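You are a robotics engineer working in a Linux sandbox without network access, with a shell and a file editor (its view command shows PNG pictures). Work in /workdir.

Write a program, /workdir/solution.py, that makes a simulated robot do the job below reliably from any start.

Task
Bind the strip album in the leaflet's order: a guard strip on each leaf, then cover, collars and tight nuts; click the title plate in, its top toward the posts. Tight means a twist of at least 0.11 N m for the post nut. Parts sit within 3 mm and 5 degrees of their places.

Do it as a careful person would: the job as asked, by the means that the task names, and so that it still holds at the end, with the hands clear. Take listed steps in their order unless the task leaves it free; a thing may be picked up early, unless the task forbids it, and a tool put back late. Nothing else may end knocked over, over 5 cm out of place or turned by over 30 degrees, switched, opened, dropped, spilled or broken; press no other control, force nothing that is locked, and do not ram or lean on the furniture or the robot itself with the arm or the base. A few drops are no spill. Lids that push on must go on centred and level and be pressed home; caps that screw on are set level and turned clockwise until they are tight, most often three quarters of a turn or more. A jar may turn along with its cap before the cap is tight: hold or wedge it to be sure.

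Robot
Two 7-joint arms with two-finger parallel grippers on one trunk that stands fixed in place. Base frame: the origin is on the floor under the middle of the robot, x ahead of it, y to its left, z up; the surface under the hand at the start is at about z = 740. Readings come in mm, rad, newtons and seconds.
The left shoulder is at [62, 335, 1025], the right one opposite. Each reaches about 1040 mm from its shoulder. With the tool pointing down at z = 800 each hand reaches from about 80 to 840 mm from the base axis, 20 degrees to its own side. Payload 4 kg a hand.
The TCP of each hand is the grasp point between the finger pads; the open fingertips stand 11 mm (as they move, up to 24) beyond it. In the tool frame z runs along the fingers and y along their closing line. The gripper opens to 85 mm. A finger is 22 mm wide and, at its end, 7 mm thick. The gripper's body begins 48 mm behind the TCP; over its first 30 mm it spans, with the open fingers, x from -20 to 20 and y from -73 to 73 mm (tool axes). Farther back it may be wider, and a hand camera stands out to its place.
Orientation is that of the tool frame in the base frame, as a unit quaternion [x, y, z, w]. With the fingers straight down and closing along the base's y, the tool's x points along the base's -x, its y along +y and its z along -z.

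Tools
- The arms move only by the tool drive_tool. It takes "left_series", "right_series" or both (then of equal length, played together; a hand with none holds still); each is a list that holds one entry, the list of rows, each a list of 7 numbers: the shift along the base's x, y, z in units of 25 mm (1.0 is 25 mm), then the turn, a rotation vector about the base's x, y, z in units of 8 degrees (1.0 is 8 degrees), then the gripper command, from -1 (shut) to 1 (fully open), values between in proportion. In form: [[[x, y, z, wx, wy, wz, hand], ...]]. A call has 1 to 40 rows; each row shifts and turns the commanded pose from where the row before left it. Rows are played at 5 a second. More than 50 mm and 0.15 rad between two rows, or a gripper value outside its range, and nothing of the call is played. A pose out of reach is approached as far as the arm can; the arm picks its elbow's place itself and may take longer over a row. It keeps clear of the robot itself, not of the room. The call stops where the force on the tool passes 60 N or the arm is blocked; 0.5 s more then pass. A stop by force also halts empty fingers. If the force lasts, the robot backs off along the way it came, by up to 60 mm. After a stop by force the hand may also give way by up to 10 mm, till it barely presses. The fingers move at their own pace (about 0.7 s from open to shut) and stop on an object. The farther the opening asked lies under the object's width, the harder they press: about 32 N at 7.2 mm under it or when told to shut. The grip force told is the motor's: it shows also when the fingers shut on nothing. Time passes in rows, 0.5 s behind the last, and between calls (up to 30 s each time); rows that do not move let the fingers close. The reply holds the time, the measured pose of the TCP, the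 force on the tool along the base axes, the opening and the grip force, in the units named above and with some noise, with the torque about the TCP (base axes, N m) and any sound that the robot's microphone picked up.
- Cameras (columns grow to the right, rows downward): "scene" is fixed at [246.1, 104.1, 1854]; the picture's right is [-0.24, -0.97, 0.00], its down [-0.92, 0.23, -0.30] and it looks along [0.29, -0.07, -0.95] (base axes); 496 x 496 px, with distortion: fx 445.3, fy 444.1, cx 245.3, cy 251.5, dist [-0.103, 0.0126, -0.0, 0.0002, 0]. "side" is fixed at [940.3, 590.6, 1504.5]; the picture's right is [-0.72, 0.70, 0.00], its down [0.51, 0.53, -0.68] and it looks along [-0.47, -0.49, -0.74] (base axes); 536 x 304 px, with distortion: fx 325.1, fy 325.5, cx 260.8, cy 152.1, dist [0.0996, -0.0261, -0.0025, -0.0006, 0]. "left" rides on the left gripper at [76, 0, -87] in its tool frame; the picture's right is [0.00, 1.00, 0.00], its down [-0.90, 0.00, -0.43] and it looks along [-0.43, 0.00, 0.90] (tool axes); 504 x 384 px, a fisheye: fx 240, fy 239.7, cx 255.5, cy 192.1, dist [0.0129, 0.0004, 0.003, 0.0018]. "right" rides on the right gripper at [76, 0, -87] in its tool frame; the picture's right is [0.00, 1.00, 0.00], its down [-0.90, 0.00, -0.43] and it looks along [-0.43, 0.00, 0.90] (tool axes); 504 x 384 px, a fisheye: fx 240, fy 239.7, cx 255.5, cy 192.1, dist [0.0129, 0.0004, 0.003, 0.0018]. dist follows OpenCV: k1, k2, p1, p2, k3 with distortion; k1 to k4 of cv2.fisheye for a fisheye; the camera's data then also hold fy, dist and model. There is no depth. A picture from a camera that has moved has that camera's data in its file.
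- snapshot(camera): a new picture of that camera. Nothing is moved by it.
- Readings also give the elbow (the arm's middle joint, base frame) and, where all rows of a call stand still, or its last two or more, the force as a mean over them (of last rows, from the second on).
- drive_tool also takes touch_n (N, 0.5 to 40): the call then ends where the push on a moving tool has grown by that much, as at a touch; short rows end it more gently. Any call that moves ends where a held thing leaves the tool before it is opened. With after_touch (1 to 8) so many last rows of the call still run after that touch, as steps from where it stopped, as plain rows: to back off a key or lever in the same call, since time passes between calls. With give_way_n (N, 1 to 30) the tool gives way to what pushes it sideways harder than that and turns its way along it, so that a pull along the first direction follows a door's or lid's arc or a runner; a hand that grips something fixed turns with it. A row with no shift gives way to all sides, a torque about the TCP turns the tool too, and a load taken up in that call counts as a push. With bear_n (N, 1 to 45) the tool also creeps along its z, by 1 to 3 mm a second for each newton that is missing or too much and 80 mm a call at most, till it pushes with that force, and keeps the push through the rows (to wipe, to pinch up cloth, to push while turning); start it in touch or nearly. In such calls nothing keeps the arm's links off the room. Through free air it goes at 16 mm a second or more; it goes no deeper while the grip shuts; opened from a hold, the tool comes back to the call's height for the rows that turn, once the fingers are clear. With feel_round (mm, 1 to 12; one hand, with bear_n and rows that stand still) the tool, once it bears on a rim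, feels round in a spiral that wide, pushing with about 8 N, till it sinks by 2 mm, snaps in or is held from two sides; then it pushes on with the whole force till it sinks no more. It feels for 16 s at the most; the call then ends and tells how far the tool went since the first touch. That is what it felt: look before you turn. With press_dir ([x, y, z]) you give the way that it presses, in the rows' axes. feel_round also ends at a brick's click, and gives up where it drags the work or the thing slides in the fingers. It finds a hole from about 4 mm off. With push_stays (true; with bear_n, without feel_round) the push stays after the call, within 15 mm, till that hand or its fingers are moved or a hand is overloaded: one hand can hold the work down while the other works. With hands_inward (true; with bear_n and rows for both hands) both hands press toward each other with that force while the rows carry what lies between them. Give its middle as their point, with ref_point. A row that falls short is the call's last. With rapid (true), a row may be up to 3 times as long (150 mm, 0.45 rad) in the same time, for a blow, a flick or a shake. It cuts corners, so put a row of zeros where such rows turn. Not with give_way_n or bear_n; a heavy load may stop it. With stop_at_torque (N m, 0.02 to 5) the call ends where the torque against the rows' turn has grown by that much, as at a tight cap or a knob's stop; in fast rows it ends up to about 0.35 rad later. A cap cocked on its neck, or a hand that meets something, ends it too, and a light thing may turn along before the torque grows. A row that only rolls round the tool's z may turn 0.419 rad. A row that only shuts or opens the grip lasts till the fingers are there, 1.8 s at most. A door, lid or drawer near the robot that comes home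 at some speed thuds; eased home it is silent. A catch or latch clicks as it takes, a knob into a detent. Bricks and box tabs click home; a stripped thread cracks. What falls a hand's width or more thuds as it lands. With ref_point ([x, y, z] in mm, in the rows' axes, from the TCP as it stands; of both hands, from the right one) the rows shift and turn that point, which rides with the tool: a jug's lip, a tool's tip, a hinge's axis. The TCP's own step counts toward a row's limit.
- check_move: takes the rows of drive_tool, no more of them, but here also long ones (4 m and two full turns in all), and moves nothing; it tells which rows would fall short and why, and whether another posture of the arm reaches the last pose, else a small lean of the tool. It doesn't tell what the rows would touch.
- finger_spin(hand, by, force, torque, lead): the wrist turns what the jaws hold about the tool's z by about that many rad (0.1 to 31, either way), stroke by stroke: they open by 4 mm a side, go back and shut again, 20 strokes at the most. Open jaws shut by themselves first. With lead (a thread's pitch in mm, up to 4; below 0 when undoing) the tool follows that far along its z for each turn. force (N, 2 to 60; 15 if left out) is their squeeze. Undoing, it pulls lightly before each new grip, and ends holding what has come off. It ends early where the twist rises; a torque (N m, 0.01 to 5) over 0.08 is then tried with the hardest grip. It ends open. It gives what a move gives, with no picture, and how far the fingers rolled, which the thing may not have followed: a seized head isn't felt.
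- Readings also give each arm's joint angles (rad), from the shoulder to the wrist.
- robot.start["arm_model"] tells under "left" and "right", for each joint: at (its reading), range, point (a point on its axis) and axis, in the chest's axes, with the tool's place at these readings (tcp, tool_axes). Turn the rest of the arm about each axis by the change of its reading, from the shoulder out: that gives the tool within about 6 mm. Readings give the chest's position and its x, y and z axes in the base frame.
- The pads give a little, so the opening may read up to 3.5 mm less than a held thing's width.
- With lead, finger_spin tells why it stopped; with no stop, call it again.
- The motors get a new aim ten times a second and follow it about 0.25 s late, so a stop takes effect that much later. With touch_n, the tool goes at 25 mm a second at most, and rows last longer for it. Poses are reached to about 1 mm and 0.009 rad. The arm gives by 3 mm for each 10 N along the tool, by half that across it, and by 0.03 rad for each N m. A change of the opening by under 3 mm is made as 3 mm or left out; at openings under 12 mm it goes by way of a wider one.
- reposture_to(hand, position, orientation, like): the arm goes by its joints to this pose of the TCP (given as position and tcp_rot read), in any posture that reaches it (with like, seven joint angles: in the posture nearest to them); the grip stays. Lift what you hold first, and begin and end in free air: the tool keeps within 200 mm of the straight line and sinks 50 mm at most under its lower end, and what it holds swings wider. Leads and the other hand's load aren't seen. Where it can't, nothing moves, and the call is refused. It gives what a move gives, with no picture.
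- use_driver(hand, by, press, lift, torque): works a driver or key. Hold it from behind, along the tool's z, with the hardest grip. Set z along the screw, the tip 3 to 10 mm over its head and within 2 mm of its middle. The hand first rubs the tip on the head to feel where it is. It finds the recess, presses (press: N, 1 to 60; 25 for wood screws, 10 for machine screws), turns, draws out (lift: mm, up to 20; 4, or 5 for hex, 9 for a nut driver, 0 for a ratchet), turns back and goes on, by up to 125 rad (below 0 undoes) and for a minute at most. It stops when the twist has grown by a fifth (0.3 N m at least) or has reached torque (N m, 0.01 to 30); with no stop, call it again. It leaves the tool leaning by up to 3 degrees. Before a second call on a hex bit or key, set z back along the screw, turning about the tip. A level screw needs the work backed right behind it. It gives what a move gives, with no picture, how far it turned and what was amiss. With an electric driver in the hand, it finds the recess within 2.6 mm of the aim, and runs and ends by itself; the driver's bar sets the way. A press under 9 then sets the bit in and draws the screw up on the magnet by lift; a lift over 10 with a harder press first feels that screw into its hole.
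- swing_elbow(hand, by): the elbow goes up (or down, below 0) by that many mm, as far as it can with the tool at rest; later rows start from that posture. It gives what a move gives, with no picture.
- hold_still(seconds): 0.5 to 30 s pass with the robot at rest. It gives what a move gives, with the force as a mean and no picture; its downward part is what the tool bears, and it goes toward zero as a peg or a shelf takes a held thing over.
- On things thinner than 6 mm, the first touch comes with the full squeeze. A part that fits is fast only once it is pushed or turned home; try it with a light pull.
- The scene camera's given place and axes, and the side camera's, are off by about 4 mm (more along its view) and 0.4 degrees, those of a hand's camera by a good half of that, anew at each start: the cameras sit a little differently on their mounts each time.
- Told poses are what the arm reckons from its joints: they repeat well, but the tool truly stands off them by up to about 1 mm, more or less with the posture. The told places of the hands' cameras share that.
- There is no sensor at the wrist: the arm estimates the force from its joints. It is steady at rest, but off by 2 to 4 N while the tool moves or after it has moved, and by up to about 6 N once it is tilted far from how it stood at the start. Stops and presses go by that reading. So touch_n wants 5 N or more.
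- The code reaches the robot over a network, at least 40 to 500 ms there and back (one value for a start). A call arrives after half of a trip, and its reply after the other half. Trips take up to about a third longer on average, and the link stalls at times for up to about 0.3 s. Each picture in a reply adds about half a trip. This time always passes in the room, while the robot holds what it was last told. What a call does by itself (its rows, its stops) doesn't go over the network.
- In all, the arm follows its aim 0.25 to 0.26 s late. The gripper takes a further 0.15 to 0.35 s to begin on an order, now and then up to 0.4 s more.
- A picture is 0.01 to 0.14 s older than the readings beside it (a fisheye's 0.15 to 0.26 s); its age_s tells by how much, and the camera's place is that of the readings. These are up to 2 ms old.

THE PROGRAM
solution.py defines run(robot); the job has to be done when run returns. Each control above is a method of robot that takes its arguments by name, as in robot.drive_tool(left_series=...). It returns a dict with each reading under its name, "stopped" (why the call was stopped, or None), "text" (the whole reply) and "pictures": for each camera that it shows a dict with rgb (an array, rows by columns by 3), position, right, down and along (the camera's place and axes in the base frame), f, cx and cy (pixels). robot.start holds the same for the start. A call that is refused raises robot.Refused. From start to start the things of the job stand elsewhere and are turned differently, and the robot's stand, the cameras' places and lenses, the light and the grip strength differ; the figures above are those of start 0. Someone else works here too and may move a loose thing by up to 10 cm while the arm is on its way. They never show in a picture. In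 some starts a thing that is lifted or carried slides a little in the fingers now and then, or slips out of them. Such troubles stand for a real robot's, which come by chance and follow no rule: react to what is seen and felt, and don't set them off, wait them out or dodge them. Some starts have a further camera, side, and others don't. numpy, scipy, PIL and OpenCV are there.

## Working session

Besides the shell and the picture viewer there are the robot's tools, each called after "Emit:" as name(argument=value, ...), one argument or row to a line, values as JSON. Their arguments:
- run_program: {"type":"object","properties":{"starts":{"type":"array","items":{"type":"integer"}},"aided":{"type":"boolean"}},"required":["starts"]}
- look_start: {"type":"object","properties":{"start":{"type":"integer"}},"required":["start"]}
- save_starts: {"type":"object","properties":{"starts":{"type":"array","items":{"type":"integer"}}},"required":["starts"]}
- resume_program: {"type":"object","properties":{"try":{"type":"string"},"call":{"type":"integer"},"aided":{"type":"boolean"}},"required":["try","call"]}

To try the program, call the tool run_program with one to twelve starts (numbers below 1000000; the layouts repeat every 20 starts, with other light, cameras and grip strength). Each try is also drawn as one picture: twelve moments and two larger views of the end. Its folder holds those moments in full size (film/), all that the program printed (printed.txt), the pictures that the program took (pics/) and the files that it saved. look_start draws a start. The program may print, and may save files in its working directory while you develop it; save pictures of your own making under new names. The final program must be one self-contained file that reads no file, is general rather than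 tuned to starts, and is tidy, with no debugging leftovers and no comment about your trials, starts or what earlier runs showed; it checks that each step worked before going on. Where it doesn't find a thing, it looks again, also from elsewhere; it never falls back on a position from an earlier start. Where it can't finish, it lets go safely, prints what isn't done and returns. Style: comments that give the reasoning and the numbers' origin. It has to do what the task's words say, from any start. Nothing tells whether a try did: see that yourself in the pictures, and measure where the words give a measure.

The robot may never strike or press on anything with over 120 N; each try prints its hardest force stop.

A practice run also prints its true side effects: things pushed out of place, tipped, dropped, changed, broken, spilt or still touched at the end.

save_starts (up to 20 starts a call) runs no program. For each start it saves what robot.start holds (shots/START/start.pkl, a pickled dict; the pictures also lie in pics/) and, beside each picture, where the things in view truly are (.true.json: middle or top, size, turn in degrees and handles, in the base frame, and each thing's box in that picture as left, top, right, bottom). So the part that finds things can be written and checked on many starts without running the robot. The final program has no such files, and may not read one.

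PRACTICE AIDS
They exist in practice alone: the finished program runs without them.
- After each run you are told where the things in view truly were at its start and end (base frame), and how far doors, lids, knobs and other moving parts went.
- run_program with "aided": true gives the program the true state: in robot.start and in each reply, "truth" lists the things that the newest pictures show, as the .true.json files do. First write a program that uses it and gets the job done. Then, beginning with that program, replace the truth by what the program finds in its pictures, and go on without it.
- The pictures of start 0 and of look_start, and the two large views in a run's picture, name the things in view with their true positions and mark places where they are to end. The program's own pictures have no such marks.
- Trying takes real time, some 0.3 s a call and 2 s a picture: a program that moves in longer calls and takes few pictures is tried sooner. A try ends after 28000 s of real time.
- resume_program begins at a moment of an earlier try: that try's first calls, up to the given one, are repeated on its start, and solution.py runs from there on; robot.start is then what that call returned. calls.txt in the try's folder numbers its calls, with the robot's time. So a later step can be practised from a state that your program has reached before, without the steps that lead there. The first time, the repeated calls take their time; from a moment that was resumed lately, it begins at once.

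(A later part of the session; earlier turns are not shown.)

```bash
cd /workdir && cat src/c_edges.py src/d_parts.py
```

```text
# ---------------------------------------------------------------- edge models
# A model maps the camera's place in a part's frame to rows of edge samples. Shade is +1
# where the outside must be the brighter side, -1 for the darker and 0 for either.
POINT, OUT, ALONG, SHADE = slice(0, 3), slice(3, 6), slice(6, 9), 9


def segment(a, b, outward, shade=0, pitch=3.0):
    a, b = np.array(a, float), np.array(b, float)
    length = np.linalg.norm(b - a)
    s = np.linspace(1.2, length - 1.2, max(2, int(length / pitch)))[:, None] / length
    return np.hstack([a + s * (b - a), np.tile([*outward, *(b - a) / length, shade], (len(s), 1))])


def rectangle(half_x, y0, y1, z, shade=0):
    """Ends are sampled more densely than sides: they alone fix the lengthwise place."""
    return np.vstack([segment((-half_x, y0, z), (half_x, y0, z), (0, -1, 0), shade),
                      segment((-half_x, y1, z), (half_x, y1, z), (0, 1, 0), shade),
                      segment((-half_x, y0, z), (-half_x, y1, z), (-1, 0, 0), shade, 1.8),
                      segment((half_x, y0, z), (half_x, y1, z), (1, 0, 0), shade, 1.8)])


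def ring(x, y, z, radius, shade=0, count=16):
    a = (np.arange(count) + 0.5) * 2 * np.pi / count
    out = np.c_[np.cos(a), np.sin(a), 0 * a]
    return np.c_[(x, y, z) + radius * out, out, np.cross(UP, out), 0 * a + shade]


def facing(edges, eye):
    """How wide a wall 1 mm high below each edge looks from the eye; negative if it faces away."""
    to_eye = eye - edges[:, POINT]
    return (to_eye * edges[:, OUT]).sum(1) / np.abs(to_eye[:, 2])


def outline(edges, height, eye):
    """A prism's silhouette: the lower edge where the wall faces the eye, else the upper one."""
    out = edges.copy()
    out[facing(edges, eye) > 0, 2] -= height
    return out


def bore(x, y, z, depth, eye, shade=0):
    """A hole's rim, without the side where its wall shows and blurs into the top face."""
    rim = ring(x, y, z, HOLE_R, shade, 20)
    return rim[-facing(rim, eye) * depth < 0.9]


def flanks(x, y, z0, z1, radius, eye):
    """The two silhouette lines of an upright cylinder."""
    to_eye = np.array([eye[0] - x, eye[1] - y, 0.0])
    far = np.linalg.norm(to_eye)
    if far < 4 * radius:
        return np.zeros((0, 10))
    lean, lines = radius / far, []
    for side in (1, -1):
        out = (lean * to_eye + side * np.sqrt(1 - lean ** 2) * np.cross(UP, to_eye)) / far
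        lines.append(segment((x, y, z0) + radius * out, (x, y, z1) + radius * out, out, 0, 1.8))
    return np.vstack(lines)


# ---------------------------------------------------------------- fitting edge models

class Fit:
    """A fitted pose; support is the share of the visible edge samples that the picture bears out."""

    def __init__(self, where, support, count, fix=None):
        self.pose, self.support, self.count, self.fix = where, support, count, fix


def find_edges(view, camera, where, model, span):
    """Searches span pixels across each visible edge sample. Gives the samples, the pixels
    found, the normals, each edge's polarity, and which searches found anything."""
    edges = model(apply(inv(where), camera[:3, 3]))
    edges = edges[view.sees(apply(where, edges[:, POINT]))]
    if not len(edges):
        return np.zeros((0, 3)), np.zeros((0, 2)), np.zeros((0, 2)), np.zeros(0), np.zeros(0, bool)
    uv, out, along = (view.project(apply(where, edges[:, POINT] + 0.05 * step), camera)
                      for step in (0, edges[:, OUT], edges[:, ALONG]))
    along = (along - uv) / (np.linalg.norm(along - uv, axis=1)[:, None] + 1e-12)
    normal = along[:, ::-1] * (1, -1)
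    normal *= np.sign((normal * (out - uv)).sum(1))[:, None]
    s = np.arange(-span - 1.0, span + 1.01, 0.25)
    line = uv[:, None] + s[:, None] * normal[:, None]
    colour = sum(view.sample(line + k * along[:, None]) for k in (-1.2, 0, 1.2)) / 3
    rise, s = colour[:, 6:] - colour[:, :-6], s[3:-3]
    polarity = np.sign(rise @ (0.2, 0.7, 0.1))
    # Contrast counts relative to the brightness at that place, so shade does not hide an edge.
    strength = np.linalg.norm(rise, axis=2) / np.sqrt(colour.mean((1, 2)) + 20)[:, None]
    a, b, c = strength[:, :-2], strength[:, 1:-1], strength[:, 2:]
    peak = (b >= a) & (b > c) & (b > 0.9) & (polarity[:, 1:-1] * edges[:, SHADE, None] >= 0)
    best = (peak * b / (1 + (s[1:-1] / span) ** 2)).argmax(1)
    row = np.arange(len(uv))
    a, b, c = a[row, best], b[row, best], c[row, best]
    offset = s[best + 1] + 0.125 * np.clip((a - c) / (a - 2 * b + c - 1e-9), -1, 1)
    return edges[:, POINT], uv + offset[:, None] * normal, normal, polarity[row, best + 1], peak.any(1)


def fit(views, model, guess, sigma, spans=(4, 3, 2, 1.5), mount_sigma=(0,) * 6):
    """Robust least squares of a model's edges on pictures. sigma tells how far the part may be
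    from the guess, along and about its own axes; mount_sigma does so for the camera's mount.
    One more unknown takes up bloom: blur shifts every edge toward its dark side."""
    sigma = np.r_[sigma, mount_sigma, 0.4]
    free, x = np.flatnonzero(sigma), np.zeros(13)

    def residuals(x):
        where, fix = guess @ twist(x[:6]), twist(x[6:12])
        return np.concatenate([((view.project(apply(where, p), view.pose @ fix) - uv) * n).sum(1) - x[12] * sign
                               for view, (p, uv, n, sign, _) in zip(views, found)])

    for span in spans:
        found = [find_edges(v, v.pose @ twist(x[6:12]), guess @ twist(x[:6]), model, span) for v in views]
        ok = np.concatenate([f[4] for f in found])
        if ok.sum() < 6:
            return Fit(guess, 0.0, len(ok))
        r = residuals(x)
        slope = np.array([(residuals(x + 1e-3 * np.eye(13)[i]) - r) * 1e3 for i in free]).T
        for scale in span * np.array([0.7, 0.5, 0.35, 0.3, 0.3]):
            w = 2.0 * ok / (1 + (r / scale) ** 2) ** 2
            step = np.linalg.solve(slope.T @ (slope * w[:, None]) + np.diag(sigma[free] ** -2.0),
                                   -slope.T @ (w * r) - x[free] / sigma[free] ** 2)
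            x[free] += step
            r = r + slope @ step
    good = np.split(ok & (np.abs(r) < 0.7), np.cumsum([len(f[4]) for f in found])[:-1])
    support = min(g.sum() / max(len(g), 8) for g in good)
    return Fit(guess @ twist(x[:6]), support, len(ok), twist(x[6:12]))


def edge_field(view, where, half, step, tone):
    """Edges on a plane as vectors whose length levels off at 1, so that an outline counts by how
    complete it is, not by its contrast. Without a tone, the angles are doubled to drop the polarity."""
    image, valid = (view.toned(tone) if tone else view).plan(where, half, step)
    image = cv2.GaussianBlur(image, (0, 0), 0.7)
    gx, gy = (cv2.Sobel(image, cv2.CV_32F, i, 1 - i) / 8 for i in (1, 0))
    power = (gx * gx + gy * gy).sum(2)
    if tone:
        field = -np.dstack([gx[..., 0], gy[..., 0]]) * np.sqrt(3 * power)[..., None]
        faint = 60.0
    else:
        field = np.dstack([(gx * gx - gy * gy).sum(2), 2 * (gx * gy).sum(2)])
        faint = 0.3 * (cv2.blur(image.mean(2), (7, 7)) + 20)
    field *= (cv2.erode(np.uint8(valid), np.ones((3, 3))) / (power + faint))[..., None]
    return cv2.GaussianBlur(field, (0, 0), 0.6)


def score_map(view, edges, where, half, turns, step, tone=None):
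    """For each place within half of a pose: how well level edges match there, and at which turn."""
    radius = int(np.hypot(edges[:, 0], edges[:, 1]).max() / step) + 2
    field = edge_field(view, where @ pose(z=edges[:, 2].max()), np.add(half, radius * step), step, tone)
    best = turn = None
    for angle in turns:
        cell = (apply(pose(yaw=angle), edges[:, POINT])[:, :2] / step).round().astype(int) + radius
        phase = (1 if tone else 2) * (np.arctan2(edges[:, 4], edges[:, 3]) + np.radians(angle))
        template = np.zeros((2 * radius + 1, 2 * radius + 1, 2), np.float32)
        np.add.at(template, (cell[:, 1], cell[:, 0]), np.c_[np.cos(phase), np.sin(phase)] / len(edges))
        score = cv2.matchTemplate(field, template, cv2.TM_CCORR)
        if best is None:
            best, turn = score, np.full(score.shape, float(angle))
        turn[score > best] = angle
        best = np.maximum(best, score)
    return best, turn


def peak(score, turn, where, step):
    """The highest score of a map and its pose."""
    row, col = np.unravel_index(score.argmax(), score.shape)
    return score[row, col], where @ pose((col - score.shape[1] // 2) * step, (row - score.shape[0] // 2) * step,
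                                         0, turn[row, col])


# ---------------------------------------------------------------- the parts
# A part's frame has its origin under its middle, x along it and y toward the posts' side.
# Outlines are drawn 0.2 mm inside the nominal size because the edges are eased.

def leaf_edges(eye):
    body = outline(rectangle(71.8, -27.8, 10.3, 6), 6, eye)
    hinge = outline(rectangle(71.8, 12.5, 27.8, 2), 2, eye)
    return np.vstack([body[body[:, 4] < 0.5], hinge[hinge[:, 4] > -0.5], rectangle(55.3, -22.0, 3.4, 6, -1)]
                     + [bore(x, y, 2, 2, eye) for x, y in POSTS])


def strip_edges(eye):
    return np.vstack([outline(rectangle(71.9, -7.4, 7.4, 4, -1), 0, eye)]
                     + [bore(x, 0, 4, 0, eye, 1) for x, _ in POSTS])


def cover_edges(eye):
    return np.vstack([outline(rectangle(74.8, -28.8, 28.8, 7), 7, eye), rectangle(29.6, -19.5, 1.6, 7)]
                     + [bore(x, y, 7, 7, eye) for x, y in POSTS])


def board_outline(eye):
    return outline(rectangle(74.8, -29.8, 29.8, 7.7, 1), 7.4, eye)


def post_edges(eye, foot):
    """Both posts above a height. The tip is chamfered over its last 1.2 mm."""
    edges = []
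    for x, y in POSTS:
        tip = ring(x, y, POST_TOP - 1.2, POST_R, 0, 12)
        slant = facing(tip, eye)
        edges += [flanks(x, y, foot, POST_TOP - 1, POST_R, eye), tip[(slant < 0.02) & (slant > -1)]]
    return np.vstack(edges)


def board_edges(eye):
    return np.vstack([board_outline(eye), post_edges(eye, 20)])


def plate_edges(eye):
    return outline(rectangle(28.8, -9.7, 9.7, 9), 8.7, eye)


def collar_edges(eye):
    return np.vstack([outline(ring(0, 0, 6, 8.9, 0, 36), 6, eye), ring(0, 0, 6, HOLE_R, 0, 12)])


def nut_edges(eye):
    return outline(ring(0, 0, 8, 10.5, -1, 40), 7.8, eye)


class Kind:
    """A kind of part: its size, its edge model, its chroma less that of the wood, the tone in
    which it stands out, the height of what it is laid out on, and its bite: how far above its
    underside the fingertips end in a grip."""

    def __init__(self, name, size, edges, colour, tone=None, base=RAIL, bite=-3.5):
        self.name, self.size, self.edges, self.base, self.bite = name, size, edges, base, bite
        self.colour, self.tone = np.array(colour), tone or toward(colour)
        self.length, self.width, self.height = size
        self.round, self.long = self.length == self.width, self.length > 100
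        # Glare turns a flat face of brass or of a warm colour white.
        self.tones = [self.tone, white] if colour[1] < -0.2 and not self.round else [self.tone]
        if self.round:
            self.contour = ring(0, 0, 0.6 * self.height, self.width / 2 + 0.4, 0, 32)
        else:
            self.contour = rectangle(self.length / 2, -self.width / 2, self.width / 2, self.height - 1)

    def turns(self, span, step):
        """Turns up to span either way, so close that the part's ends move by 1.5 steps between them."""
        return [0] if self.round else np.linspace(-span, span, 2 * int(span * self.length / (170 * step) + 1) + 1)


MAROON = (0.4, 0.33)
BOARD = Kind("back board", (150, 60, 8), board_edges, MAROON, base=0, bite=1.5)
# In the leaflet's order, from the bottom up.
LEAVES = [Kind(name + " leaf", (144, 56, 6), leaf_edges, colour) for name, colour in (
    ("yellow", (0.01, -0.57)), ("blue", (-0.51, 0.64)), ("red", (0.62, 0.2)),
    ("green", (-0.6, -0.11)), ("orange", (0.29, -0.31)), ("purple", (0.1, 0.75)))]
HUES = dict(zip(LEAVES, (45, 216, 3, 130, 25, 268)))
STRIP = Kind("guard strip", (144, 15, 4), strip_edges, (-0.15, 0.2), white)
COVER = Kind("cover", (150, 58, 7), cover_edges, MAROON, bite=0.7)
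PLATE = Kind("title plate", (58, 20, 9), plate_edges, (0.08, -0.69), brass, bite=4.0)
COLLAR = Kind("collar", (18, 18, 6), collar_edges, (-0.12, 0.22), black, base=0, bite=1.2)
NUT = Kind("nut", (21, 21, 11), nut_edges, (0.1, -0.8), brass, base=0, bite=1.5)
```

```bash
cd /workdir && cat src/d_sight.py src/e_arm.py src/f_album.py
```

```text
# ---------------------------------------------------------------- finding things from afar

def sight(views, contour, turns, tone, where, half, most, taken=(), step=2.5):
    """The places outside the taken boxes where at least two views show a contour, the best first.
    Each comes with its score and with the pose that each view gives it. The fixed camera may be
    30 mm off, and all its pictures count as one view."""
    half = np.round(np.array(half) / step) * step
    scores, turned = (np.array(a) for a in zip(*(score_map(v, contour, where, half, turns, step, tone) for v in views)))
    fixed = np.array([v.hand is None for v in views])
    slack = np.where(fixed, 30.0, 5.0)
    near = np.array([cv2.dilate(s, np.ones((2 * int(d / step) + 1,) * 2)) for s, d in zip(scores, slack)])
    second = np.sort([*near[~fixed], near[fixed].max(0, initial=0)], 0)[-2]
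    trusted = scores * np.where(fixed, 0.7, 1.0)[:, None, None]
    total = (second + trusted.max(0)) / 2
    turn = np.take_along_axis(turned, trusted.argmax(0)[None], 0)[0]
    points = plane(where, half, step)
    for box, size in taken:
        total[outside(points, box, size[:2]) < 4] = 0
    finds = []
    for _ in range(most):
        score, found = peak(total, turn, where, step)
        off = outside(points, found, (0, 0))
        seen = [(v, *peak(s * (off <= d), t, where, step)) for v, s, t, d in zip(views, scores, turned, slack)]
        finds.append((score, found, [(v, p) for v, s, p in seen if s > 0.75 * score]))
        size = 2 * np.abs(contour[:, :2]).max(0)
        total[outside(points, found, size) < max(size.min() / 2 - 2, 9)] = 0
    return finds


WOOD = (0.19, -0.3)


def mismatch(kind, sightings):
    """How far a thing's chroma is from that of a kind. The wood around it gives the camera's cast, and
    only the half of its face without gloss counts. In sunlight the strong colours are cut off at 255,
    so the expected ones are too; where two are, the view hardly counts."""
    errors, weights = [0.3], [1e-3]
    for view, where in sightings:
        face = view.plan(where @ pose(z=kind.height - 1), 0.46 * np.array(kind.size[:2]) - 3, 2)[0].reshape(-1, 3)
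        face = np.median(face[np.argsort(chroma(*face.T) @ kind.colour)[len(face) // 2:]], 0)
        around, wood = view.plan(at_height(where, TABLE), (200, 200), 6)
        red, green, blue = np.moveaxis(around, 2, 0)
        wood &= (blue <= green) & (green <= red + 5) & (green > 0.7 * red) & (blue > 0.5 * green) & (red < 245)
        warmth, coolth = kind.colour + (np.median(chroma(*around[wood].T), 0) if wood.sum() > 100 else WOOD)
        ratios = np.exp([warmth, 0, coolth])
        expected = np.minimum((face[ratios.argmin()] + 8) * ratios / ratios.min() - 8, 255)
        errors.append(np.linalg.norm(chroma(*face) - chroma(*expected)))
        weights.append(0.1 if np.median(face) > 240 else 1.0)
    return np.average(errors, 0, weights)


def find(kind, views, where, half, most, taken):
    """Likely poses of parts of a kind, the best first, each with a merit from its outline and colour.
    A matt part's chroma varies by 0.1 with the light, that of the dark or shiny ones by more."""
    step = 4.0 if kind.width > 50 else 2.5
    leeway = 0.25 if kind.tone is brass else 0.15 if kind in (BOARD, COVER) else 0.1
    rated = [(score - max(0.0, mismatch(kind, seen) - leeway), found) for tone in kind.tones for score, found, seen
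             in sight(views, kind.contour, kind.turns(90, step), tone, where, half, most + 3, taken, step)]
    finds = []
    for merit, found in sorted(rated, key=lambda item: -item[0]):
        if all(outside(found[:3, 3], better, kind.size[:2]) > 0.6 * kind.width for _, better in finds):
            finds.append((merit, found))
    return finds[:most]


def tint(view, leaf):
    """The saturation and hue of the half of a leaf's face that is without print. Sunlight pales
    orange and yellow from a saturation of 0.68 and lifts their hue toward 60; this is undone."""
    face = view.plan(leaf @ pose(z=5), (66, 24), 2)[0].reshape(-1, 3)
    face = np.median(face[np.argsort(face.min(1) / (face.max(1) + 1))[:len(face) // 2]], 0)
    hue, saturation, _ = cv2.cvtColor(face[None, None], cv2.COLOR_RGB2HSV)[0, 0]
    return saturation, hue * np.sqrt(min(1.0, saturation / 0.68)) if hue < 70 else hue


def find_leaves(kinds, views, where, half, taken):
    """Leaves as pairs of kind and pose. One in the sun may be as pale as the wood, so they are told
    by their outline and print, which two views must bear out. The colours are then dealt out among
    them, each leaf's hue coming from the view in which it is the least washed out."""
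    model, leaves, hues = kinds[0], [], []
    finds = [found for tone in [kind.tone for kind in kinds] + [white] for found in sight(
        views, model.contour, model.turns(90, 4), tone, where, half, 8 if tone is white else 3, taken, 4)]
    for _, rough, seen in sorted(finds, key=lambda found: -found[0]):
        if all(outside(rough[:3, 3], leaf, model.size[:2]) > 0 for leaf in leaves):
            fits = [(view, match(view, model, [p, p @ FLIP], [4, 4, 3, 2, 2, 3])) for view, p in seen]
            tints = [tint(view, found.pose) for view, found in fits if found.support > FOUND]
            if len(tints) >= 2:
                leaves.append(rough)
                hues.append(max(tints)[1])
                note("  leaf", fmt(rough), sorted(round(float(f.support), 2) for _, f in fits)[-2], np.round(max(tints), 2))  # DEV
    errors = np.abs(wrap(np.subtract.outer([HUES[kind] for kind in kinds], hues)))
    return [(kinds[i], leaves[j]) for i, j in zip(*linear_sum_assignment(np.minimum(errors, 40) ** 2)) if errors[i, j] < 35]


# The leaflet is an A3 sheet that leans back by 35 degrees. Its frame is at the middle of its
# foot, with x pointing behind it; SHEET is the frame of its face, with y up the slope.
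SHEET = pose(yaw=-90) @ twist([0, 0, 0, 55, 0, 0])


def find_leaflet(views):
    """Of all long edges on the table, the one that has a slope above it whose print shows alike in
    the hands' views. Where along the edge they agree also tells where the sheet's middle is."""
    def agreement(foot):
        plans = (grey.plan(foot @ SHEET @ pose(0, 130, 5), (480, 96), 6) for grey in greys)
        marks = [(np.tanh((image - cv2.blur(image, (9, 1)))[..., 0] / 15), valid) for image, valid in plans]
        alike = sum((a * b - 0.2 * (a * a + b * b)) * (u & v) for (a, u), (b, v) in itertools.combinations(marks, 2))
        along = np.convolve(alike.sum(0), np.ones(69), "same")
        return along.max(), foot @ pose(0, 480 - 6 * along.argmax())

    greys = [view.toned(lambda red, green, blue: cv2.GaussianBlur(green, (0, 0), 1.5))
             for view in views if view.hand is not None]
    edge = segment((0, -212, 1), (0, 212, 1), (-1, 0, 0))
    feet = [foot for tone in (paper, None) for _, foot, _ in sight(
        views, edge, np.arange(-36, 37, 1.5), tone, pose(720, 0, TABLE), (220, 240), 12, step=4)]
    _, rough = max(map(agreement, feet), key=lambda found: found[0])
    return sight(views, edge, np.arange(-6, 7, 1.5), paper, rough, (32, 12), 1, step=4)[0][1]


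# ---------------------------------------------------------------- measuring from close up
# A model on its part has a support of 0.7 to 1; turned end for end, or on another thing, it has less.
FOUND, CERTAIN = 0.68, 0.87


def match(view, kind, guesses, sigma, edges=None):
    """The best fit from several guesses; the later ones are left out once a fit is certain."""
    best, shadings = None, [view.toned(brass), view] if kind.tone is brass else [view]
    for guess in guesses:
        for shaded in shadings:
            found = fit([shaded], edges or kind.edges, guess, sigma, (5, 4, 3, 2, 1.5))
            if best is None or found.support > best.support + 0.04:
                best = found
            if best.support > CERTAIN:
                return best
    return best


def on_level(view, kind, where, z):
    """Where a part would have to lie on another level to show at the same place in a view."""
    eye, middle = view.pose[:3, 3], apply(where, kind.height / 2 * UP)
    x, y, _ = eye + (middle - eye) * (z + kind.height / 2 - eye[2]) / (middle[2] - eye[2])
    return pose(x, y, z, yaw_of(where))


def measure(view, kind, guess, levels=(), lies_flat=False):
    """A part within 30 mm and 12 degrees of a guess, at the guess's height or on one of the levels.
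    Only a long part's size tells its height and tilt, unless it is known to lie flat; where these
    are within their noise of a level, it is taken to lie flat there."""
    def guesses():
        yield guess if kind.long else levelled(guess)
        for z, tone in itertools.product(heights, kind.tones):
            flat = levelled(guess, z)
            _, rough = peak(*score_map(view, kind.contour, flat, (30, 30), kind.turns(12, 1.5), 1.5, tone), flat, 1.5)
            yield rough
            if kind.long:
                yield rough @ FLIP

    heights = [guess[2, 3]] + [z for z in levels if abs(z - guess[2, 3]) > 2]
    in_plane = [3, 3, 0.3, 0, 0, 0 if kind.round else 3]
    found = match(view, kind, guesses(), [4, 4, 5, 4, 4, 4] if kind.long and not lies_flat else in_plane)
    note("  measure", kind.name, fmt(found.pose), round(found.support, 2), found.count)  # DEV
    z = min(levels or heights, key=lambda level: abs(level - found.pose[2, 3]))
    if kind.long and abs(z - found.pose[2, 3]) < 2.9 and np.abs(found.pose[2, :2] * kind.size[:2]).max() < 6:
        found.pose = match(view, kind, [on_level(view, kind, found.pose, z)], in_plane).pose
    return found


# The main strokes of the title "COIL STRIPS" on the plate's face, as x0, y0, x1, y1.
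TITLE = [(x, -2, x, 2) for x in (-22, -16.6, -13, -10.6, -7.7, 3.7, 7.6, 10, 12.8, 15.7)] + [
    (-7.7, -2.2, -5, -2.2), (-2, 1, 0.6, -1), (2, 2.2, 5.5, 2.2), (17.8, 0.5, 17.8, 2), (19.6, 1, 22.2, -1)]


def uprightness(view, plate):
    """By how much better the title reads with its top toward the plate's y than the other way.
    The letters show darker or brighter than the brass, with what it mirrors, so each quarter
    of the title is matched in the shading that suits it."""
    def detail(image):
        return cv2.GaussianBlur(image, (0, 0), 1) - cv2.GaussianBlur(image, (0, 0), sigmaX=6, sigmaY=1)

    def likeness(template):
        quarters = [[cv2.matchTemplate(image[:, x:x + 73], template[:, x:x + 48], cv2.TM_CCOEFF_NORMED)
                     for image in shadings] for x in range(0, 192, 48)]
        return np.max(quarters, 1).mean(0).max()

    title = np.zeros((28, 192), np.float32)
    for stroke in (4 * np.array(TITLE) + (96, 14, 96, 14)).round().astype(int).tolist():
        cv2.line(title, tuple(stroke[:2]), tuple(stroke[2:]), 1, 3)
    title = detail(cv2.GaussianBlur(title, (0, 0), 1.2))
    green, yellow = (v.plan(plate @ pose(z=PLATE.height), (27, 6.5), 0.25)[0][..., 1] for v in (view, view.toned(brass)))
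    shadings = [detail(green), detail(-green), detail(-yellow)]
    return likeness(title) - likeness(cv2.flip(title, -1))


# ---------------------------------------------------------------- the arms

# With the TCP at this height the fingertips pass 15 mm above a nut on its post.
CLEAR = 850.0
# The wrist's centre lies 309.5 behind the TCP. The elbow's stops keep it between 237 and 736
# from the shoulder; a little is left spare.
WRIST, SPAN = 309.5, (241.0, 733.0)


class Trouble(Exception):
    """A step did not work out."""


class OutOfReach(Trouble):
    """No hand can get at a place."""


class Arm:
    """One arm. Its poses are those of the hand: the TCP with z up, the camera on its -x side
    and the fingers closing along its y. load is the kind of part it holds, held that part's
    pose in the hand."""

    def __init__(self, robot, name):
        self.robot, self.name = robot, name
        self.side = 1 if name == "left" else -1
        self.shoulder = np.array([62.0, 335.0 * self.side, 1025.0])
        self.load, self.held, self.heard = None, pose(), ""
        self.read(robot.start)
        self.aim, self.order = self.pose, self.gap
        self.mount = inv(self.pose) @ View(robot.start["pictures"][name]).pose

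    def read(self, reply):
        tool = np.eye(4)
        tool[:3, :3] = Rotation.from_quat(reply[self.name + "_tcp_rot"]).as_matrix()
        tool[:3, 3] = reply[self.name + "_position"]
        self.pose = tool @ DOWN
        self.gap = reply[self.name + "_finger_gap"]
        self.joints = reply[self.name + "_joint angles"]
        self.wrist = -self.side * np.degrees(self.joints[6])
        self.stopped = reply.get("stopped") or ""
        self.heard += str(reply.get("heard") or "")

    def look(self):
        """The camera's place is derived from the hand's reading: its told place wanders 1 mm against that."""
        picture = self.robot.snapshot(camera=self.name)["pictures"][self.name]
        return View(picture).ride(self.pose, self.mount, self.gap)

    def untwist_shoulder(self):
        """A shoulder that is wound half round reaches the same poses only as far as its stop. With the
        upper arm upright, as it is when parked, it unwinds while the hand stays nearly still."""
        if self.joints[1] < 0 or abs(self.joints[2]) > 1.5:
            tool = self.pose @ DOWN
            with suppress(self.robot.Refused):
                self.read(self.robot.reposture_to(
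                    hand=self.name, position=tool[:3, 3].tolist(), like=[-0.65, 0.1, 0.0, 2.1, 0.0, 1.0, 0.65],
                    orientation=Rotation.from_matrix(tool[:3, :3]).as_quat().tolist()))
            note("untwisted", self.name, self.joints, six(inv(self.aim) @ self.pose))  # DEV
            self.aim = self.pose

    def safe_height(self):
        """A load is carried no higher than it takes to pass 10 mm above the posts."""
        return TABLE + POST_TOP + 10 + max(reach(self.gap), -self.held[2, 3]) if self.load else CLEAR

    def easy_yaw(self, where):
        """The wrist is in the middle of its range when the camera is on the side away from the shoulder."""
        x, y, _ = where[:3, 3] - self.shoulder
        return np.degrees(np.arctan2(y, x)) - 180.0

    def winding(self, where):
        return wrap(yaw_of(where) - self.easy_yaw(where))

    def strain(self, where):
        return abs(self.winding(where))

    def _extension(self, where):
        """The level way from the shoulder to the wrist, its length, and the limits of that length."""
        way = apply(where, WRIST * UP) - self.shoulder
        return way[:2], np.hypot(*way[:2]), np.sqrt(np.maximum(np.square(SPAN) - way[2] ** 2, 0))

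    def margin(self, where):
        """How far a pose lies inside the arm's reach, which is taken to end 150 across the middle."""
        _, length, (near, far) = self._extension(where)
        return min(length - near, far - length, self.side * where[1, 3] + 150)

    def _state(self, where):
        """Place, yaw, pitch and roll. Yaw is counted from the wrist's middle, so no turn crosses its stop."""
        yaw, pitch, roll = Rotation.from_matrix(where[:3, :3]).as_euler("ZYX", degrees=True)
        easy = self.easy_yaw(where)
        return np.r_[where[:3, 3], easy + wrap(yaw - easy), pitch, roll]

    def _path(self, targets, step):
        """Poses along straight lines through the targets, each drawn into reach. They are at most
        step mm and 8 degrees apart, or 23 degrees where the hand only rolls."""
        state = self._state(self.aim)
        wound = self.easy_yaw(self.aim) + self.wrist
        state[3] = wound + wrap(state[3] - wound)
        for target in targets:
            goal = self._state(target)
            change = goal - state
            rolls = np.abs(np.delete(change, 3)).max() < 1e-6 and tilt_of(target) < 0.01
            count = int(max(np.linalg.norm(change[:3]) / step, np.linalg.norm(change[3:]) / (23.1 if rolls else 8))) + 1
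            for between in np.linspace(state, goal, count + 1)[1:]:
                where = twist([*between[:3], *Rotation.from_euler("ZYX", between[3:], True).as_rotvec(degrees=True)])
                way, length, limits = self._extension(where)
                yield pose(*way * (np.clip(length, *limits) / length - 1)) @ where
            state = goal

    def push(self, *targets, step=5.0, **options):
        """A move in which the hand may bear on something. Rows add to the commanded pose, which is
        not told, so aim keeps count of it; after a stop it is about where the hand is."""
        grip, rows = float(np.clip(self.order / 42.5 - 1, -1, 1)), []
        for where in list(self._path(targets, step)):
            row = np.r_[(where - self.aim)[:3, 3] / 25, untwist(where @ inv(self.aim))[3:] / 8]
            pieces = int(np.linalg.norm(row[:3]) / 1.95) + 1
            rows += [(row / pieces).round(7).tolist() + [grip]] * pieces
            self.aim = where
        rows += [[0.0] * 6 + [grip]] * (1 if targets else 2)
        for first in range(0, len(rows), 40):
            try:
                self.read(self.robot.drive_tool(**{self.name + "_series": [rows[first:first + 40]]}, **options))
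            except self.robot.Refused as refusal:
                self.stopped = f"refused: {refusal}"
            if self.stopped:
                self.aim = self.pose
                break
        # The pads give by up to 3.5 mm; fingers that close by more have lost their part.
        if self.load and self.gap < self.load.width - 5:
            raise Trouble(f"the {self.load.name} is not in the fingers")
        if self.stopped and "as much as was asked" not in self.stopped:
            raise Trouble(f"the {self.name} arm {self.stopped}")

    def go(self, *targets, step=40.0):
        """A move through free air. The hand settles up to 0.5 mm off the commanded pose, so one
        reading corrects the count of that pose only in part, unless it is far off."""
        for tolerance in (1.5, 3.0):
            self.push(*targets, step=step)
            off = untwist(inv(self.aim) @ self.pose)
            error = max(np.linalg.norm(off[:3]), np.linalg.norm(off[3:]))
            if error < tolerance:
                self.aim = self.aim @ twist(0.35 * off)
                return
            note("  astray", self.name, off.round(1))  # DEV
            if error > 12:
                # More than the count can be off: something holds the hand back, so the push is taken off.
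                self.push(self.pose)
                break
            self.aim, targets = self.pose, targets[-1:]
        self.aim = self.pose
        raise Trouble(f"the {self.name} arm fell short")

    def feel(self, target, force=8, step=4.0):
        """Goes toward a target till the hand touches something; tells how far above it the hand stays."""
        self.push(target, step=step, touch_n=force)
        note("  feel", self.name, six(inv(target) @ self.pose), bool(self.stopped))  # DEV
        return self.pose[2, 3] - target[2, 3]

    def wriggle(self, depth, radius):
        """Goes down in circles that widen and close again, so that a hole finds its post. The arm is
        soft, 1.2 N for each mm, so what stays caught is pressed only lightly."""
        s = np.linspace(0, 1, 21)[1:]
        circle = radius * np.sqrt(np.abs(np.sin(np.pi * s))) * np.exp(5j * np.pi * s)
        self.push(*(pose(c.real, c.imag, -z) @ self.aim for c, z in zip(circle, depth * s)))
        note("  wriggle", six(inv(self.aim) @ self.pose))  # DEV

    def ease(self):
        """Takes the downward push off without lifting the hand."""
        self.push(at_height(self.aim, self.pose[2, 3]))

    def jaws(self, gap):
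        self.order = gap
        self.push()

    def grip(self, kind, where):
        """Closes 8 mm under the part's width, for about 23 N. The pads centre and square a flat part."""
        self.load, self.held = kind, inv(self.pose) @ where
        self.held[1, 3] = 0
        if tilt_of(self.held) < 2:
            self.held = pose(*self.held[:3, 3], 0 if kind.round else 180 * round(yaw_of(self.held) / 180))
        self.jaws(kind.width - 8)
        note("  grip", self.name, kind.name, self.gap, six(self.held))  # DEV
        if self.gap > kind.width + 4:
            raise Trouble(f"the fingers did not close on the {kind.name}")

    def look_at_load(self):
        """Measures how the load sits in the hand, and gives the view. A long part can be followed if
        it slides or swings between the pads; in a small one the camera cannot tell these two apart.
        The near wall of a brass part mirrors what is below it, so only its far edges count."""
        def far_edges(eye):
            edges = kind.edges(eye)
            return edges[facing(edges, eye) < 0.15]

        view, kind = self.look(), self.load
        expected = self.pose @ self.held
        if kind.long:
            slides = (twist([x, 0, 0, 0, pitch, 0]) for pitch in (0, 6, -6, 12, -12) for x in (0, 5, -5))
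            found = match(view, kind, (expected @ slide for slide in slides), [1.5, 1, 1, 1.5, 2, 1])
            sure = found.support > FOUND
        else:
            found = match(view, kind, [expected], [1.5, 0.3, 0, 0, 0, 0], far_edges if kind.tone is brass else None)
            sure = found.support > (0.6 if kind is PLATE else 0.45) and apart(found.pose, expected) < 2.2
        note("  load", six(inv(expected) @ found.pose), round(found.support, 2), self.gap)  # DEV
        if not sure:
            raise Trouble(f"the {kind.name} has shifted in the fingers")
        self.held, view.blockers = inv(self.pose) @ found.pose, [(found.pose, kind.size)]
        return view


# ---------------------------------------------------------------- the album

class Album:
    """The back board's pose, and the parts on it so far with their seats in its frame."""

    def __init__(self, where):
        self.pose, self.parts = where, [(BOARD, pose())]

    def top(self):
        return [(kind, seat) for kind, seat in self.parts if kind.long][-1]

    def height(self):
        kind, seat = self.top()
        return seat[2, 3] + kind.height

    def fittings(self):
        return [(self.pose @ seat, kind.size) for kind, seat in self.parts if not kind.long]

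    def boxes(self):
        posts = [(self.pose @ pose(*post), (5, 5, POST_TOP)) for post in POSTS]
        return [(self.pose, (*BOARD.size[:2], self.height()))] + posts + self.fittings()

    def on_post(self, where):
        return min(apart(self.pose @ pose(*post), where) for post in POSTS) < 8

    def track(self, view, top=None, by_posts=True):
        """Finds the album by its top layer, or by a new top, which has to prove to lie flat at its height.
        As a layer has 0.7 mm of play, the posts and the board's foot then refine the pose. Tells whether
        the album was found."""
        def fixed_edges(eye):
            foot = board_outline(eye)
            return np.vstack([foot[(facing(foot, eye) > 0) | (kind is BOARD)], post_edges(eye, seat[2, 3] + kind.height + 2)])

        kind, seat = top or self.top()
        view.blockers += self.fittings()
        layer = measure(view, kind, self.pose @ seat, lies_flat=top is None)
        if layer.support < FOUND or tilt_of(layer.pose) > 1 or abs(layer.pose[2, 3] - TABLE - seat[2, 3]) > 2.5:
            return False
        # A strip looks the same end for end.
        turned = kind is STRIP and abs(wrap(yaw_of(layer.pose) - yaw_of(self.pose))) > 90
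        where = layer.pose @ (FLIP if turned else pose()) @ inv(seat)
        posts = fit([view], fixed_edges, where, [0.7, 0.7, 0.3, 0, 0, 0.5], (3, 2, 1.5))
        note("  track", six(inv(self.pose) @ where), "posts", six(inv(where) @ posts.pose), round(posts.support, 2), posts.count)  # DEV
        if posts.support < 0.45 and apart(where, self.pose) > 5:
            return False
        self.pose = levelled(posts.pose if by_posts and posts.support > 0.45 else where, TABLE)
        return True
```

```bash
cd /workdir && cat src/g_bench.py
```

```text
# ---------------------------------------------------------------- the table and the loose parts

# The fingers open by this much more than a part's width; the parts on a rack lie 30 mm apart.
OPEN = 13.0


def room_around(hand, gap, boxes):
    """The room between a hand and some boxes, up to 5 mm. The fingers, their links, the camera,
    the gripper's body and the wrist are taken as balls: x, y, z and radius."""
    tip, y = reach(gap), gap / 2
    finger = [(x, y + 3.5, 4 - tip, 4) for x in (-7.5, 0, 7.5)] + [(x, y + 5, 18 - tip, 6) for x in (-6, 6)]
    finger = np.array(finger + [(0, y + 8, 32 - tip, 12), (0, y + 24, 52 - tip, 18), (0, 53, 66, 22)])
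    balls = np.vstack([finger, finger * (1, -1, 1, 1), [(-80, 0, 95, 28), (0, 0, 100, 42), (0, 0, 160, 48), (0, 0, 230, 55)]])
    centres = apply(hand, balls[:, :3])
    return min([5.0] + [(outside(centres, *box) - balls[:, 3]).min() for box in boxes])


class Bench:
    """Knows where the loose parts lie and what stands in the way, and moves the arms among them."""

    def __init__(self, robot, wanted):
        self.robot, self.wanted = robot, Counter(wanted)
        self.arms = [Arm(robot, "right"), Arm(robot, "left")]
        self.leaflet = self.album = None
        self.lying, self.rails, self.slots = [], [], []
        self.surveys, self.failed_grips = 0, []

    # -------- getting about

    def in_front(self, where):
        """A pose drawn back to 35 mm before the leaflet's foot, where a hand can turn with a leaf in it."""
        if self.leaflet is None:
            return where
        depth = max(0.0, apply(inv(self.leaflet), where[:3, 3])[0] + 35)
        return pose(*-depth * self.leaflet[:3, 0]) @ where

    def _cross(self, arm, target):
        """Up, across and down."""
        start, end = (at_height(t, max(arm.safe_height(), t[2, 3])) for t in (arm.aim, target))
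        near = apart(start, end) < 8 and abs(wrap(yaw_of(start) - yaw_of(end))) < 8
        way = [] if near else [start, self.in_front(start), self.in_front(end), end]
        arm.go(*way, target, step=30 if arm.load else 45)

    def park(self, arm):
        """Beside the trunk, out of the other arm's way and of the fixed camera's view."""
        place = pose(300, 520 * arm.side, 950, 180)
        if apart(arm.pose, place) > 10:
            self._cross(arm, place)
            arm.untwist_shoulder()

    def travel(self, arm, target, gap=None):
        for other in self.arms:
            if other is not arm:
                self.park(other)
        if gap is not None and gap != arm.order:
            if arm.aim[2, 3] < CLEAR - 5:
                arm.go(at_height(arm.aim, CLEAR))
            arm.order = gap
        self._cross(arm, target)
        if gap is not None and abs(arm.gap - gap) > 3:
            arm.jaws(gap)

    def nearest_arm(self, where):
        """The arm that is at work already, if it reaches there."""
        above = levelled(where, CLEAR)
        return min(self.arms, key=lambda arm: apart(arm.pose, where) + 100 * max(0.0, -arm.margin(above)))

    def view_of(self, where, height=CLEAR):
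        """A look from above a pose, along it, with the fingers out of the picture's middle."""
        arm, above = self.nearest_arm(where), levelled(where, height)
        turns = [t for t in (above, above @ FLIP) if arm.strain(t) < 150]
        self.travel(arm, min(turns, key=lambda t: abs(arm.winding(t) - arm.wrist)), gap=85)
        return arm.look()

    # -------- searching

    def known(self, kind):
        return [where for other, where in self.lying if other is kind]

    def forget(self, kind, where, within=20):
        self.lying = [(k, w) for k, w in self.lying if k is not kind or apart(w, where) > within]

    def leaflet_shade(self):
        """The leaflet and what it hides from the cameras. Its drawings show the very parts sought."""
        return self.leaflet @ pose(145), (300, 430)

    def survey(self):
        """Sweeps the table with both hands' cameras and notes where the parts still wanted lie.
        Gives the less likely places as well. Each survey looks from elsewhere than the one before."""
        x, z, yaw, stops = ((500, 1000, -90, (40, 220, 400)), (470, 980, 90, (100, 280, 460)),
                            (600, 980, -90, (0, 170, 340)))[self.surveys % 3]
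        self.surveys, views = self.surveys + 1, []
        for arm in self.arms:
            for y in stops:
                self.travel(arm, pose(x, y * arm.side, z, yaw * arm.side), gap=85)
                views.append(arm.look())
            self.park(arm)
        views.append(View(self.robot.snapshot(camera="scene")["pictures"]["scene"]))
        if self.leaflet is None:
            self.leaflet = find_leaflet(views)
            note("leaflet", fmt(self.leaflet))  # DEV
        # The large kinds come first, so that their prints are not taken for strips or collars.
        taken = [self.leaflet_shade()] + (self.album.boxes() if self.album else [])
        middle, half = pose(570, 0, TABLE), (330, 510)
        leaves = [kind for kind in LEAVES if self.wanted[kind]]
        self.lying, doubtful = leaves and find_leaves(leaves, views, middle @ pose(z=RAIL), half, taken), []
        for kind in (BOARD, COVER, STRIP, PLATE, COLLAR, NUT):
            if self.wanted[kind]:
                finds = find(kind, views, middle @ pose(z=kind.base), half, self.wanted[kind] + 2,
                             taken + [(where, other.size) for other, where in self.lying])
                for rank, (merit, where) in enumerate(finds):
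                    (self.lying if merit > 0.5 and rank < self.wanted[kind] else doubtful).append((kind, where))
                note("survey", kind.name, [(round(float(m), 2), fmt(w)) for m, w in finds])  # DEV
        # What is hard to reach is left till last, when there are emptied slots to set it down on.
        self.lying.sort(key=lambda part: all(arm.margin(levelled(part[1], TABLE + 30)) < 5 for arm in self.arms))
        return doubtful

    def look_around(self, kind, spot):
        """Places within 140 mm of a spot where a part may lie: on the table, on a rack or on the album."""
        arm, views = self.nearest_arm(spot), []
        above = pose(*spot[:2, 3], 940, arm.easy_yaw(spot))
        for offset in ((10, -70), (90, 0), (10, 70)):
            self.travel(arm, self.in_front(above @ pose(*offset)), gap=85)
            views.append(arm.look())
        taken = [(where, np.minimum(other.size, 30)) for other, where in self.lying if other is not kind]
        taken.append(self.leaflet_shade())
        areas = [(pose(*spot[:2, 3], TABLE + kind.base), (140, 140))]
        if self.album:
            taken += [] if kind.long else self.album.fittings()
            areas.append((self.album.pose @ pose(z=self.album.height()), (140, 140) if kind.long else (80, 35)))
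        if kind in LEAVES:
            kinds = [other for other in LEAVES if other is kind or self.wanted[other]]
            return [where for area in areas for other, where in find_leaves(kinds, views, *area, taken) if other is kind]
        finds = sorted((f for area in areas for f in find(kind, views, *area, 2, taken)), key=lambda f: -f[0])
        note("around", kind.name, [(round(float(m), 2), fmt(w)) for m, w in finds])  # DEV
        return [where for merit, where in finds[:3] if merit > 0.45]

    def guesses(self, kind):
        """Where a part may lie: where it was last seen, then near there, then anywhere on the table."""
        for last_seen in self.known(kind)[:1]:
            yield last_seen
            yield from self.look_around(kind, last_seen)
        self.survey()
        yield from self.known(kind)
        doubtful = self.survey()
        yield from self.known(kind) + [where for other, where in doubtful if other is kind]

    def levels(self, where):
        """The heights on which a part may rest at a place."""
        beside = outside(where[:3, 3], self.album.pose, BOARD.size[:2]) if self.album else np.inf
        return ([TABLE, TABLE + RAIL] if beside > 0 else []) + ([TABLE + self.album.height(), TABLE + SHOULDER] if beside < 20 else [])

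    # -------- picking up and setting down

    def obstacles(self):
        """Boxes of all that is known to stand on the table. The leaflet's has 10 mm to spare."""
        boxes = [(where, kind.size) for kind, where in self.lying] + self.rails
        boxes.append((self.leaflet @ SHEET @ pose(0, 150, -15), (440, 310, 20)))
        return boxes + (self.album.boxes() if self.album else [])

    def hover(self, hand, gap, least):
        """The lowest pose, at least so far above a grip, at which the hand is free."""
        boxes = [(box, size) for box, size in self.obstacles() if apart(box, hand) < 200]
        for z in np.arange(hand[2, 3] + least, CLEAR, 5):
            if room_around(at_height(hand, z), gap, boxes) > 2:
                return at_height(hand, z)
        return at_height(hand, max(CLEAR, hand[2, 3] + least))

    def plan_grip(self, kind, where, takers, goal):
        """The best arm and hand pose for a grip. It should leave 5 mm of room, spare the wrist here and
        at the goal, and differ from grips that failed. The hand leans only for reach or for room."""
        flat = levelled(where, where[2, 3] - abs(where[2, 1]) * kind.width / 2)
        boxes = [(box, size) for box, size in self.obstacles() if apart(box, where) < 400
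                 and (box[2, 3] + size[2] > flat[2, 3] + 3) and (size != kind.size or apart(box, where) > 20)]
        options = []
        for lean in (0, 3, 6, 9, 12, 16):
            if options and min(cost for cost, _, _ in options) < 12 + lean:
                break
            ways = np.radians(np.arange(0, 360, 45)) if lean else [0]
            for yaw, way in itertools.product(range(0, 360, 15 if kind.round else 180), ways):
                hand = flat @ pose(0, 0, kind.bite, yaw) @ twist([0, 0, 0, lean * np.cos(way), lean * np.sin(way), 0])
                low_corner = hand[2, 3] - np.abs(hand[2, :2]) @ (11, (kind.width + OPEN) / 2 + 7)
                # A leaning hand goes lower, as far as the table allows, to give its higher finger the full bite.
                lift = max(-abs(hand[2, 1]) * kind.width / 2, TABLE - 0.3 - low_corner)
                hand = pose(z=lift) @ hand @ pose(z=reach(kind.width))
                arms = [arm for arm in self.arms if arm.margin(hand) > 1 and arm.strain(hand) < 155]
                if not arms:
                    continue
                room = room_around(hand, kind.width + OPEN, boxes)
                repeats = sum(apart(old, hand) < 10 and abs(old[:3, 1] @ hand[:3, 1]) > 0.9 for old in self.failed_grips)
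                cost = 3 * (5 - room) + (12 + lean + 5 * max(0.0, lift) if lean else 0) + 6 * repeats
                for arm in arms:
                    strain = max(arm.strain(hand), 0 if kind.round else arm.strain(goal @ pose(yaw=yaw)))
                    ease = (strain / 60) ** 2 - 0.005 * arm.side * where[1, 3] + (0 if arm in takers else 12)
                    there = apart(arm.pose, hand) < 45 and arm.pose[:3, 1] @ hand[:3, 1] > 0.99
                    options.append((cost + ease - there, arm, hand))
        if not options:
            raise OutOfReach
        cost, arm, hand = min(options, key=lambda option: option[0])
        note("  plan", arm.name, fmt(hand), round(cost, 1))  # DEV
        return arm, hand

    def title_lead(self, arm, plate):
        """How surely the title's top is toward the plate's y. It reads best from low down, with the
        camera above it: that gives a lead of 0.2 to 0.3. Further views bring other reflections."""
        near_album = apart(plate, self.album.pose) < 220
        tips = TABLE + (POST_TOP + 8 if near_album else RAIL + PLATE.height + 4)
        above = min((plate, plate @ FLIP), key=lambda t: abs(arm.winding(t) - arm.wrist))
        lead = 0.0
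        for offset in ((50, 0), (25, 0), (40, 20), (40, -20)):
            arm.go(levelled(above @ pose(*offset), tips + reach(arm.gap)))
            view = arm.look()
            lead += uprightness(view, match(view, PLATE, [plate], [2, 1, 0.3, 0, 0, 1]).pose)
            note("  title", round(float(lead), 2))  # DEV
            if abs(lead) > 0.17:
                break
        return lead

    def approach(self, kind, guess, takers, goal):
        """Brings a hand above a part, looking from aside and then from close above. The two looks agree
        only on the right level and if the part lies still. Gives the arm, its pose for the grip and
        the part's pose, or None if the part is not there."""
        def look_from(place, near):
            self.travel(arm, place, gap=kind.width + OPEN)
            view = arm.look()
            found = measure(view, kind, near, self.levels(near))
            self.forget(kind, near)
            # A nut on a post may be screwed on, and lifting it would lift the album.
            if found.support < FOUND or (kind is NUT and self.album.on_post(on_level(view, kind, found.pose, TABLE + 61))):
                return view, None
            self.forget(kind, found.pose)
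            self.lying.insert(0, (kind, found.pose))
            return view, found.pose

        for _ in range(3):
            arm, hand = self.plan_grip(kind, guess, takers, goal)
            aside, first = look_from(self.in_front(at_height(hand @ pose(35), max(CLEAR, hand[2, 3] + 50))), guess)
            if first is None:
                return None
            arm, hand = self.plan_grip(kind, first, takers, goal)
            above, guess = look_from(self.hover(hand, kind.width + OPEN, 42), first)
            if guess is None:
                return None
            if not kind.long:
                first, guess = min(((on_level(aside, kind, first, z), on_level(above, kind, guess, z))
                                    for z in self.levels(guess)), key=lambda pair: apart(*pair))
            note("  agree", fmt(guess), round(apart(first, guess), 1))  # DEV
            if apart(first, guess) < 2 and (kind is STRIP or kind.round or first[:3, 0] @ guess[:3, 0] > 0.99):
                if kind is PLATE and self.title_lead(arm, guess) < 0:
                    guess = guess @ FLIP
                return (*self.plan_grip(kind, guess, takers, goal), guess)
        return None

    def pick(self, kind, takers, goal):
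        """Finds a part and grips it. Gives the arm and whether the grip is square on a part that lay flat."""
        for guess in self.guesses(kind):
            with suppress(OutOfReach):
                plan = self.approach(kind, guess, takers, goal)
                if plan:
                    break
            self.forget(kind, guess)
        else:
            raise Trouble(f"no {kind.name} is to be seen within reach")
        arm, hand, where = plan
        self.failed_grips.append(hand)
        self.travel(arm, self.hover(hand, kind.width + OPEN, 22), gap=kind.width + OPEN)
        # Fingers that land on something still hold the part if they cover 2 mm of its side.
        short = arm.feel(hand)
        if short > kind.height - kind.bite - 2:
            raise Trouble(f"something is in the way of the {kind.name}")
        self.forget(kind, where)
        arm.grip(kind, where)
        self.failed_grips.pop()
        square = short < 1.5 and tilt_of(arm.held) < 2
        if square and kind.long and abs(where[2, 3] - TABLE - RAIL) < 2:
            self.slots.append(where)
        return arm, square

    def fetch(self, kind, takers, goal):
        """Gets a part squarely into the hand of one of the takers. What can only be had askew, or by
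        the other arm, is first set down at a better place."""
        def suits(spot):
            return any(taker.margin(levelled(spot, CLEAR)) > 45 for taker in takers)

        for _ in range(3):
            arm, square = self.pick(kind, takers, goal)
            if square and arm in takers:
                return arm
            self.set_down(arm, suits)
        raise Trouble(f"the {kind.name} cannot be gripped squarely")

    def free_spot(self, arm, suits):
        """The nearest suitable place for the load with room for the fingers around it, and beside tall
        things for their links too: a rack's emptied slot for what belongs on one, else the table, within
        the stretch on which things are known to stand."""
        kind, now, boxes = arm.load, arm.pose @ arm.held, self.obstacles()
        stands = np.array([box[:2, 3] for box, _ in self.rails])
        places = itertools.product(*(np.arange(low, high, 8) for low, high in zip(stands.min(0), stands.max(0))))
        spots = np.array([pose(x, y, TABLE, yaw_of(now)) for x, y in places] + (self.slots if kind.long else []))
        face = plane(pose(z=kind.height / 2), (kind.length / 2, kind.width / 2), min(kind.width / 2, 15)).reshape(-1, 3)
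        points = face @ spots[:, :3, :3].transpose(0, 2, 1) + spots[:, None, :3, 3]
        lack = np.zeros(len(spots))
        for box, size in boxes:
            rise = box[2, 3] + size[2] - spots[:, 2, 3]
            room = np.where(rise > 30, 65, 15 if kind.long else 30)
            lack = np.maximum(lack, (rise > 3) * (room - outside(points, box, size).min(1)) / room)
        cost = np.hypot(*(spots - now)[:, :2, 3].T) + 900 * lack + 30 * np.abs(spots[:, 2, 3] - TABLE - kind.base)
        for spot in spots[np.argsort(cost)]:
            for hand in sorted((spot @ inv(arm.held), spot @ FLIP @ inv(arm.held)), key=lambda t: -t[:3, 1] @ arm.pose[:3, 1]):
                if arm.margin(hand) > 5 and arm.strain(hand) < 155 and suits(spot):
                    return hand
        raise Trouble(f"there is no place for the {kind.name}")

    def set_down(self, arm, suits=lambda spot: True):
        hand = self.free_spot(arm, suits)
        note("set down", arm.load.name, fmt(hand))  # DEV
        self.travel(arm, at_height(hand, arm.safe_height()))
        self.lower(arm, hand)

    def lower(self, arm, hand):
        arm.feel(hand, force=6, step=3)
        self.release(arm)

    def release(self, arm):
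        """Lets go, and notes the place for the next search."""
        kind, arm.load = arm.load, None
        self.lying.insert(0, (kind, arm.pose @ arm.held))
        arm.jaws(kind.width + OPEN)

    def recover(self):
        """Empties the hands after a failed step. What is still held is set down, and then the answer is
        yes; what is not will be sought below where the hand last had it."""
        for arm in self.arms:
            kind = arm.load
            if kind and -5 < arm.gap - kind.width < 4:
                self.set_down(arm)
                return True
            if kind:
                self.release(arm)
                lost = self.lying[0][1]
                self.lying[0] = kind, levelled(lost, min(self.levels(lost), key=lambda z: abs(z - TABLE - kind.base)))
        return False
```

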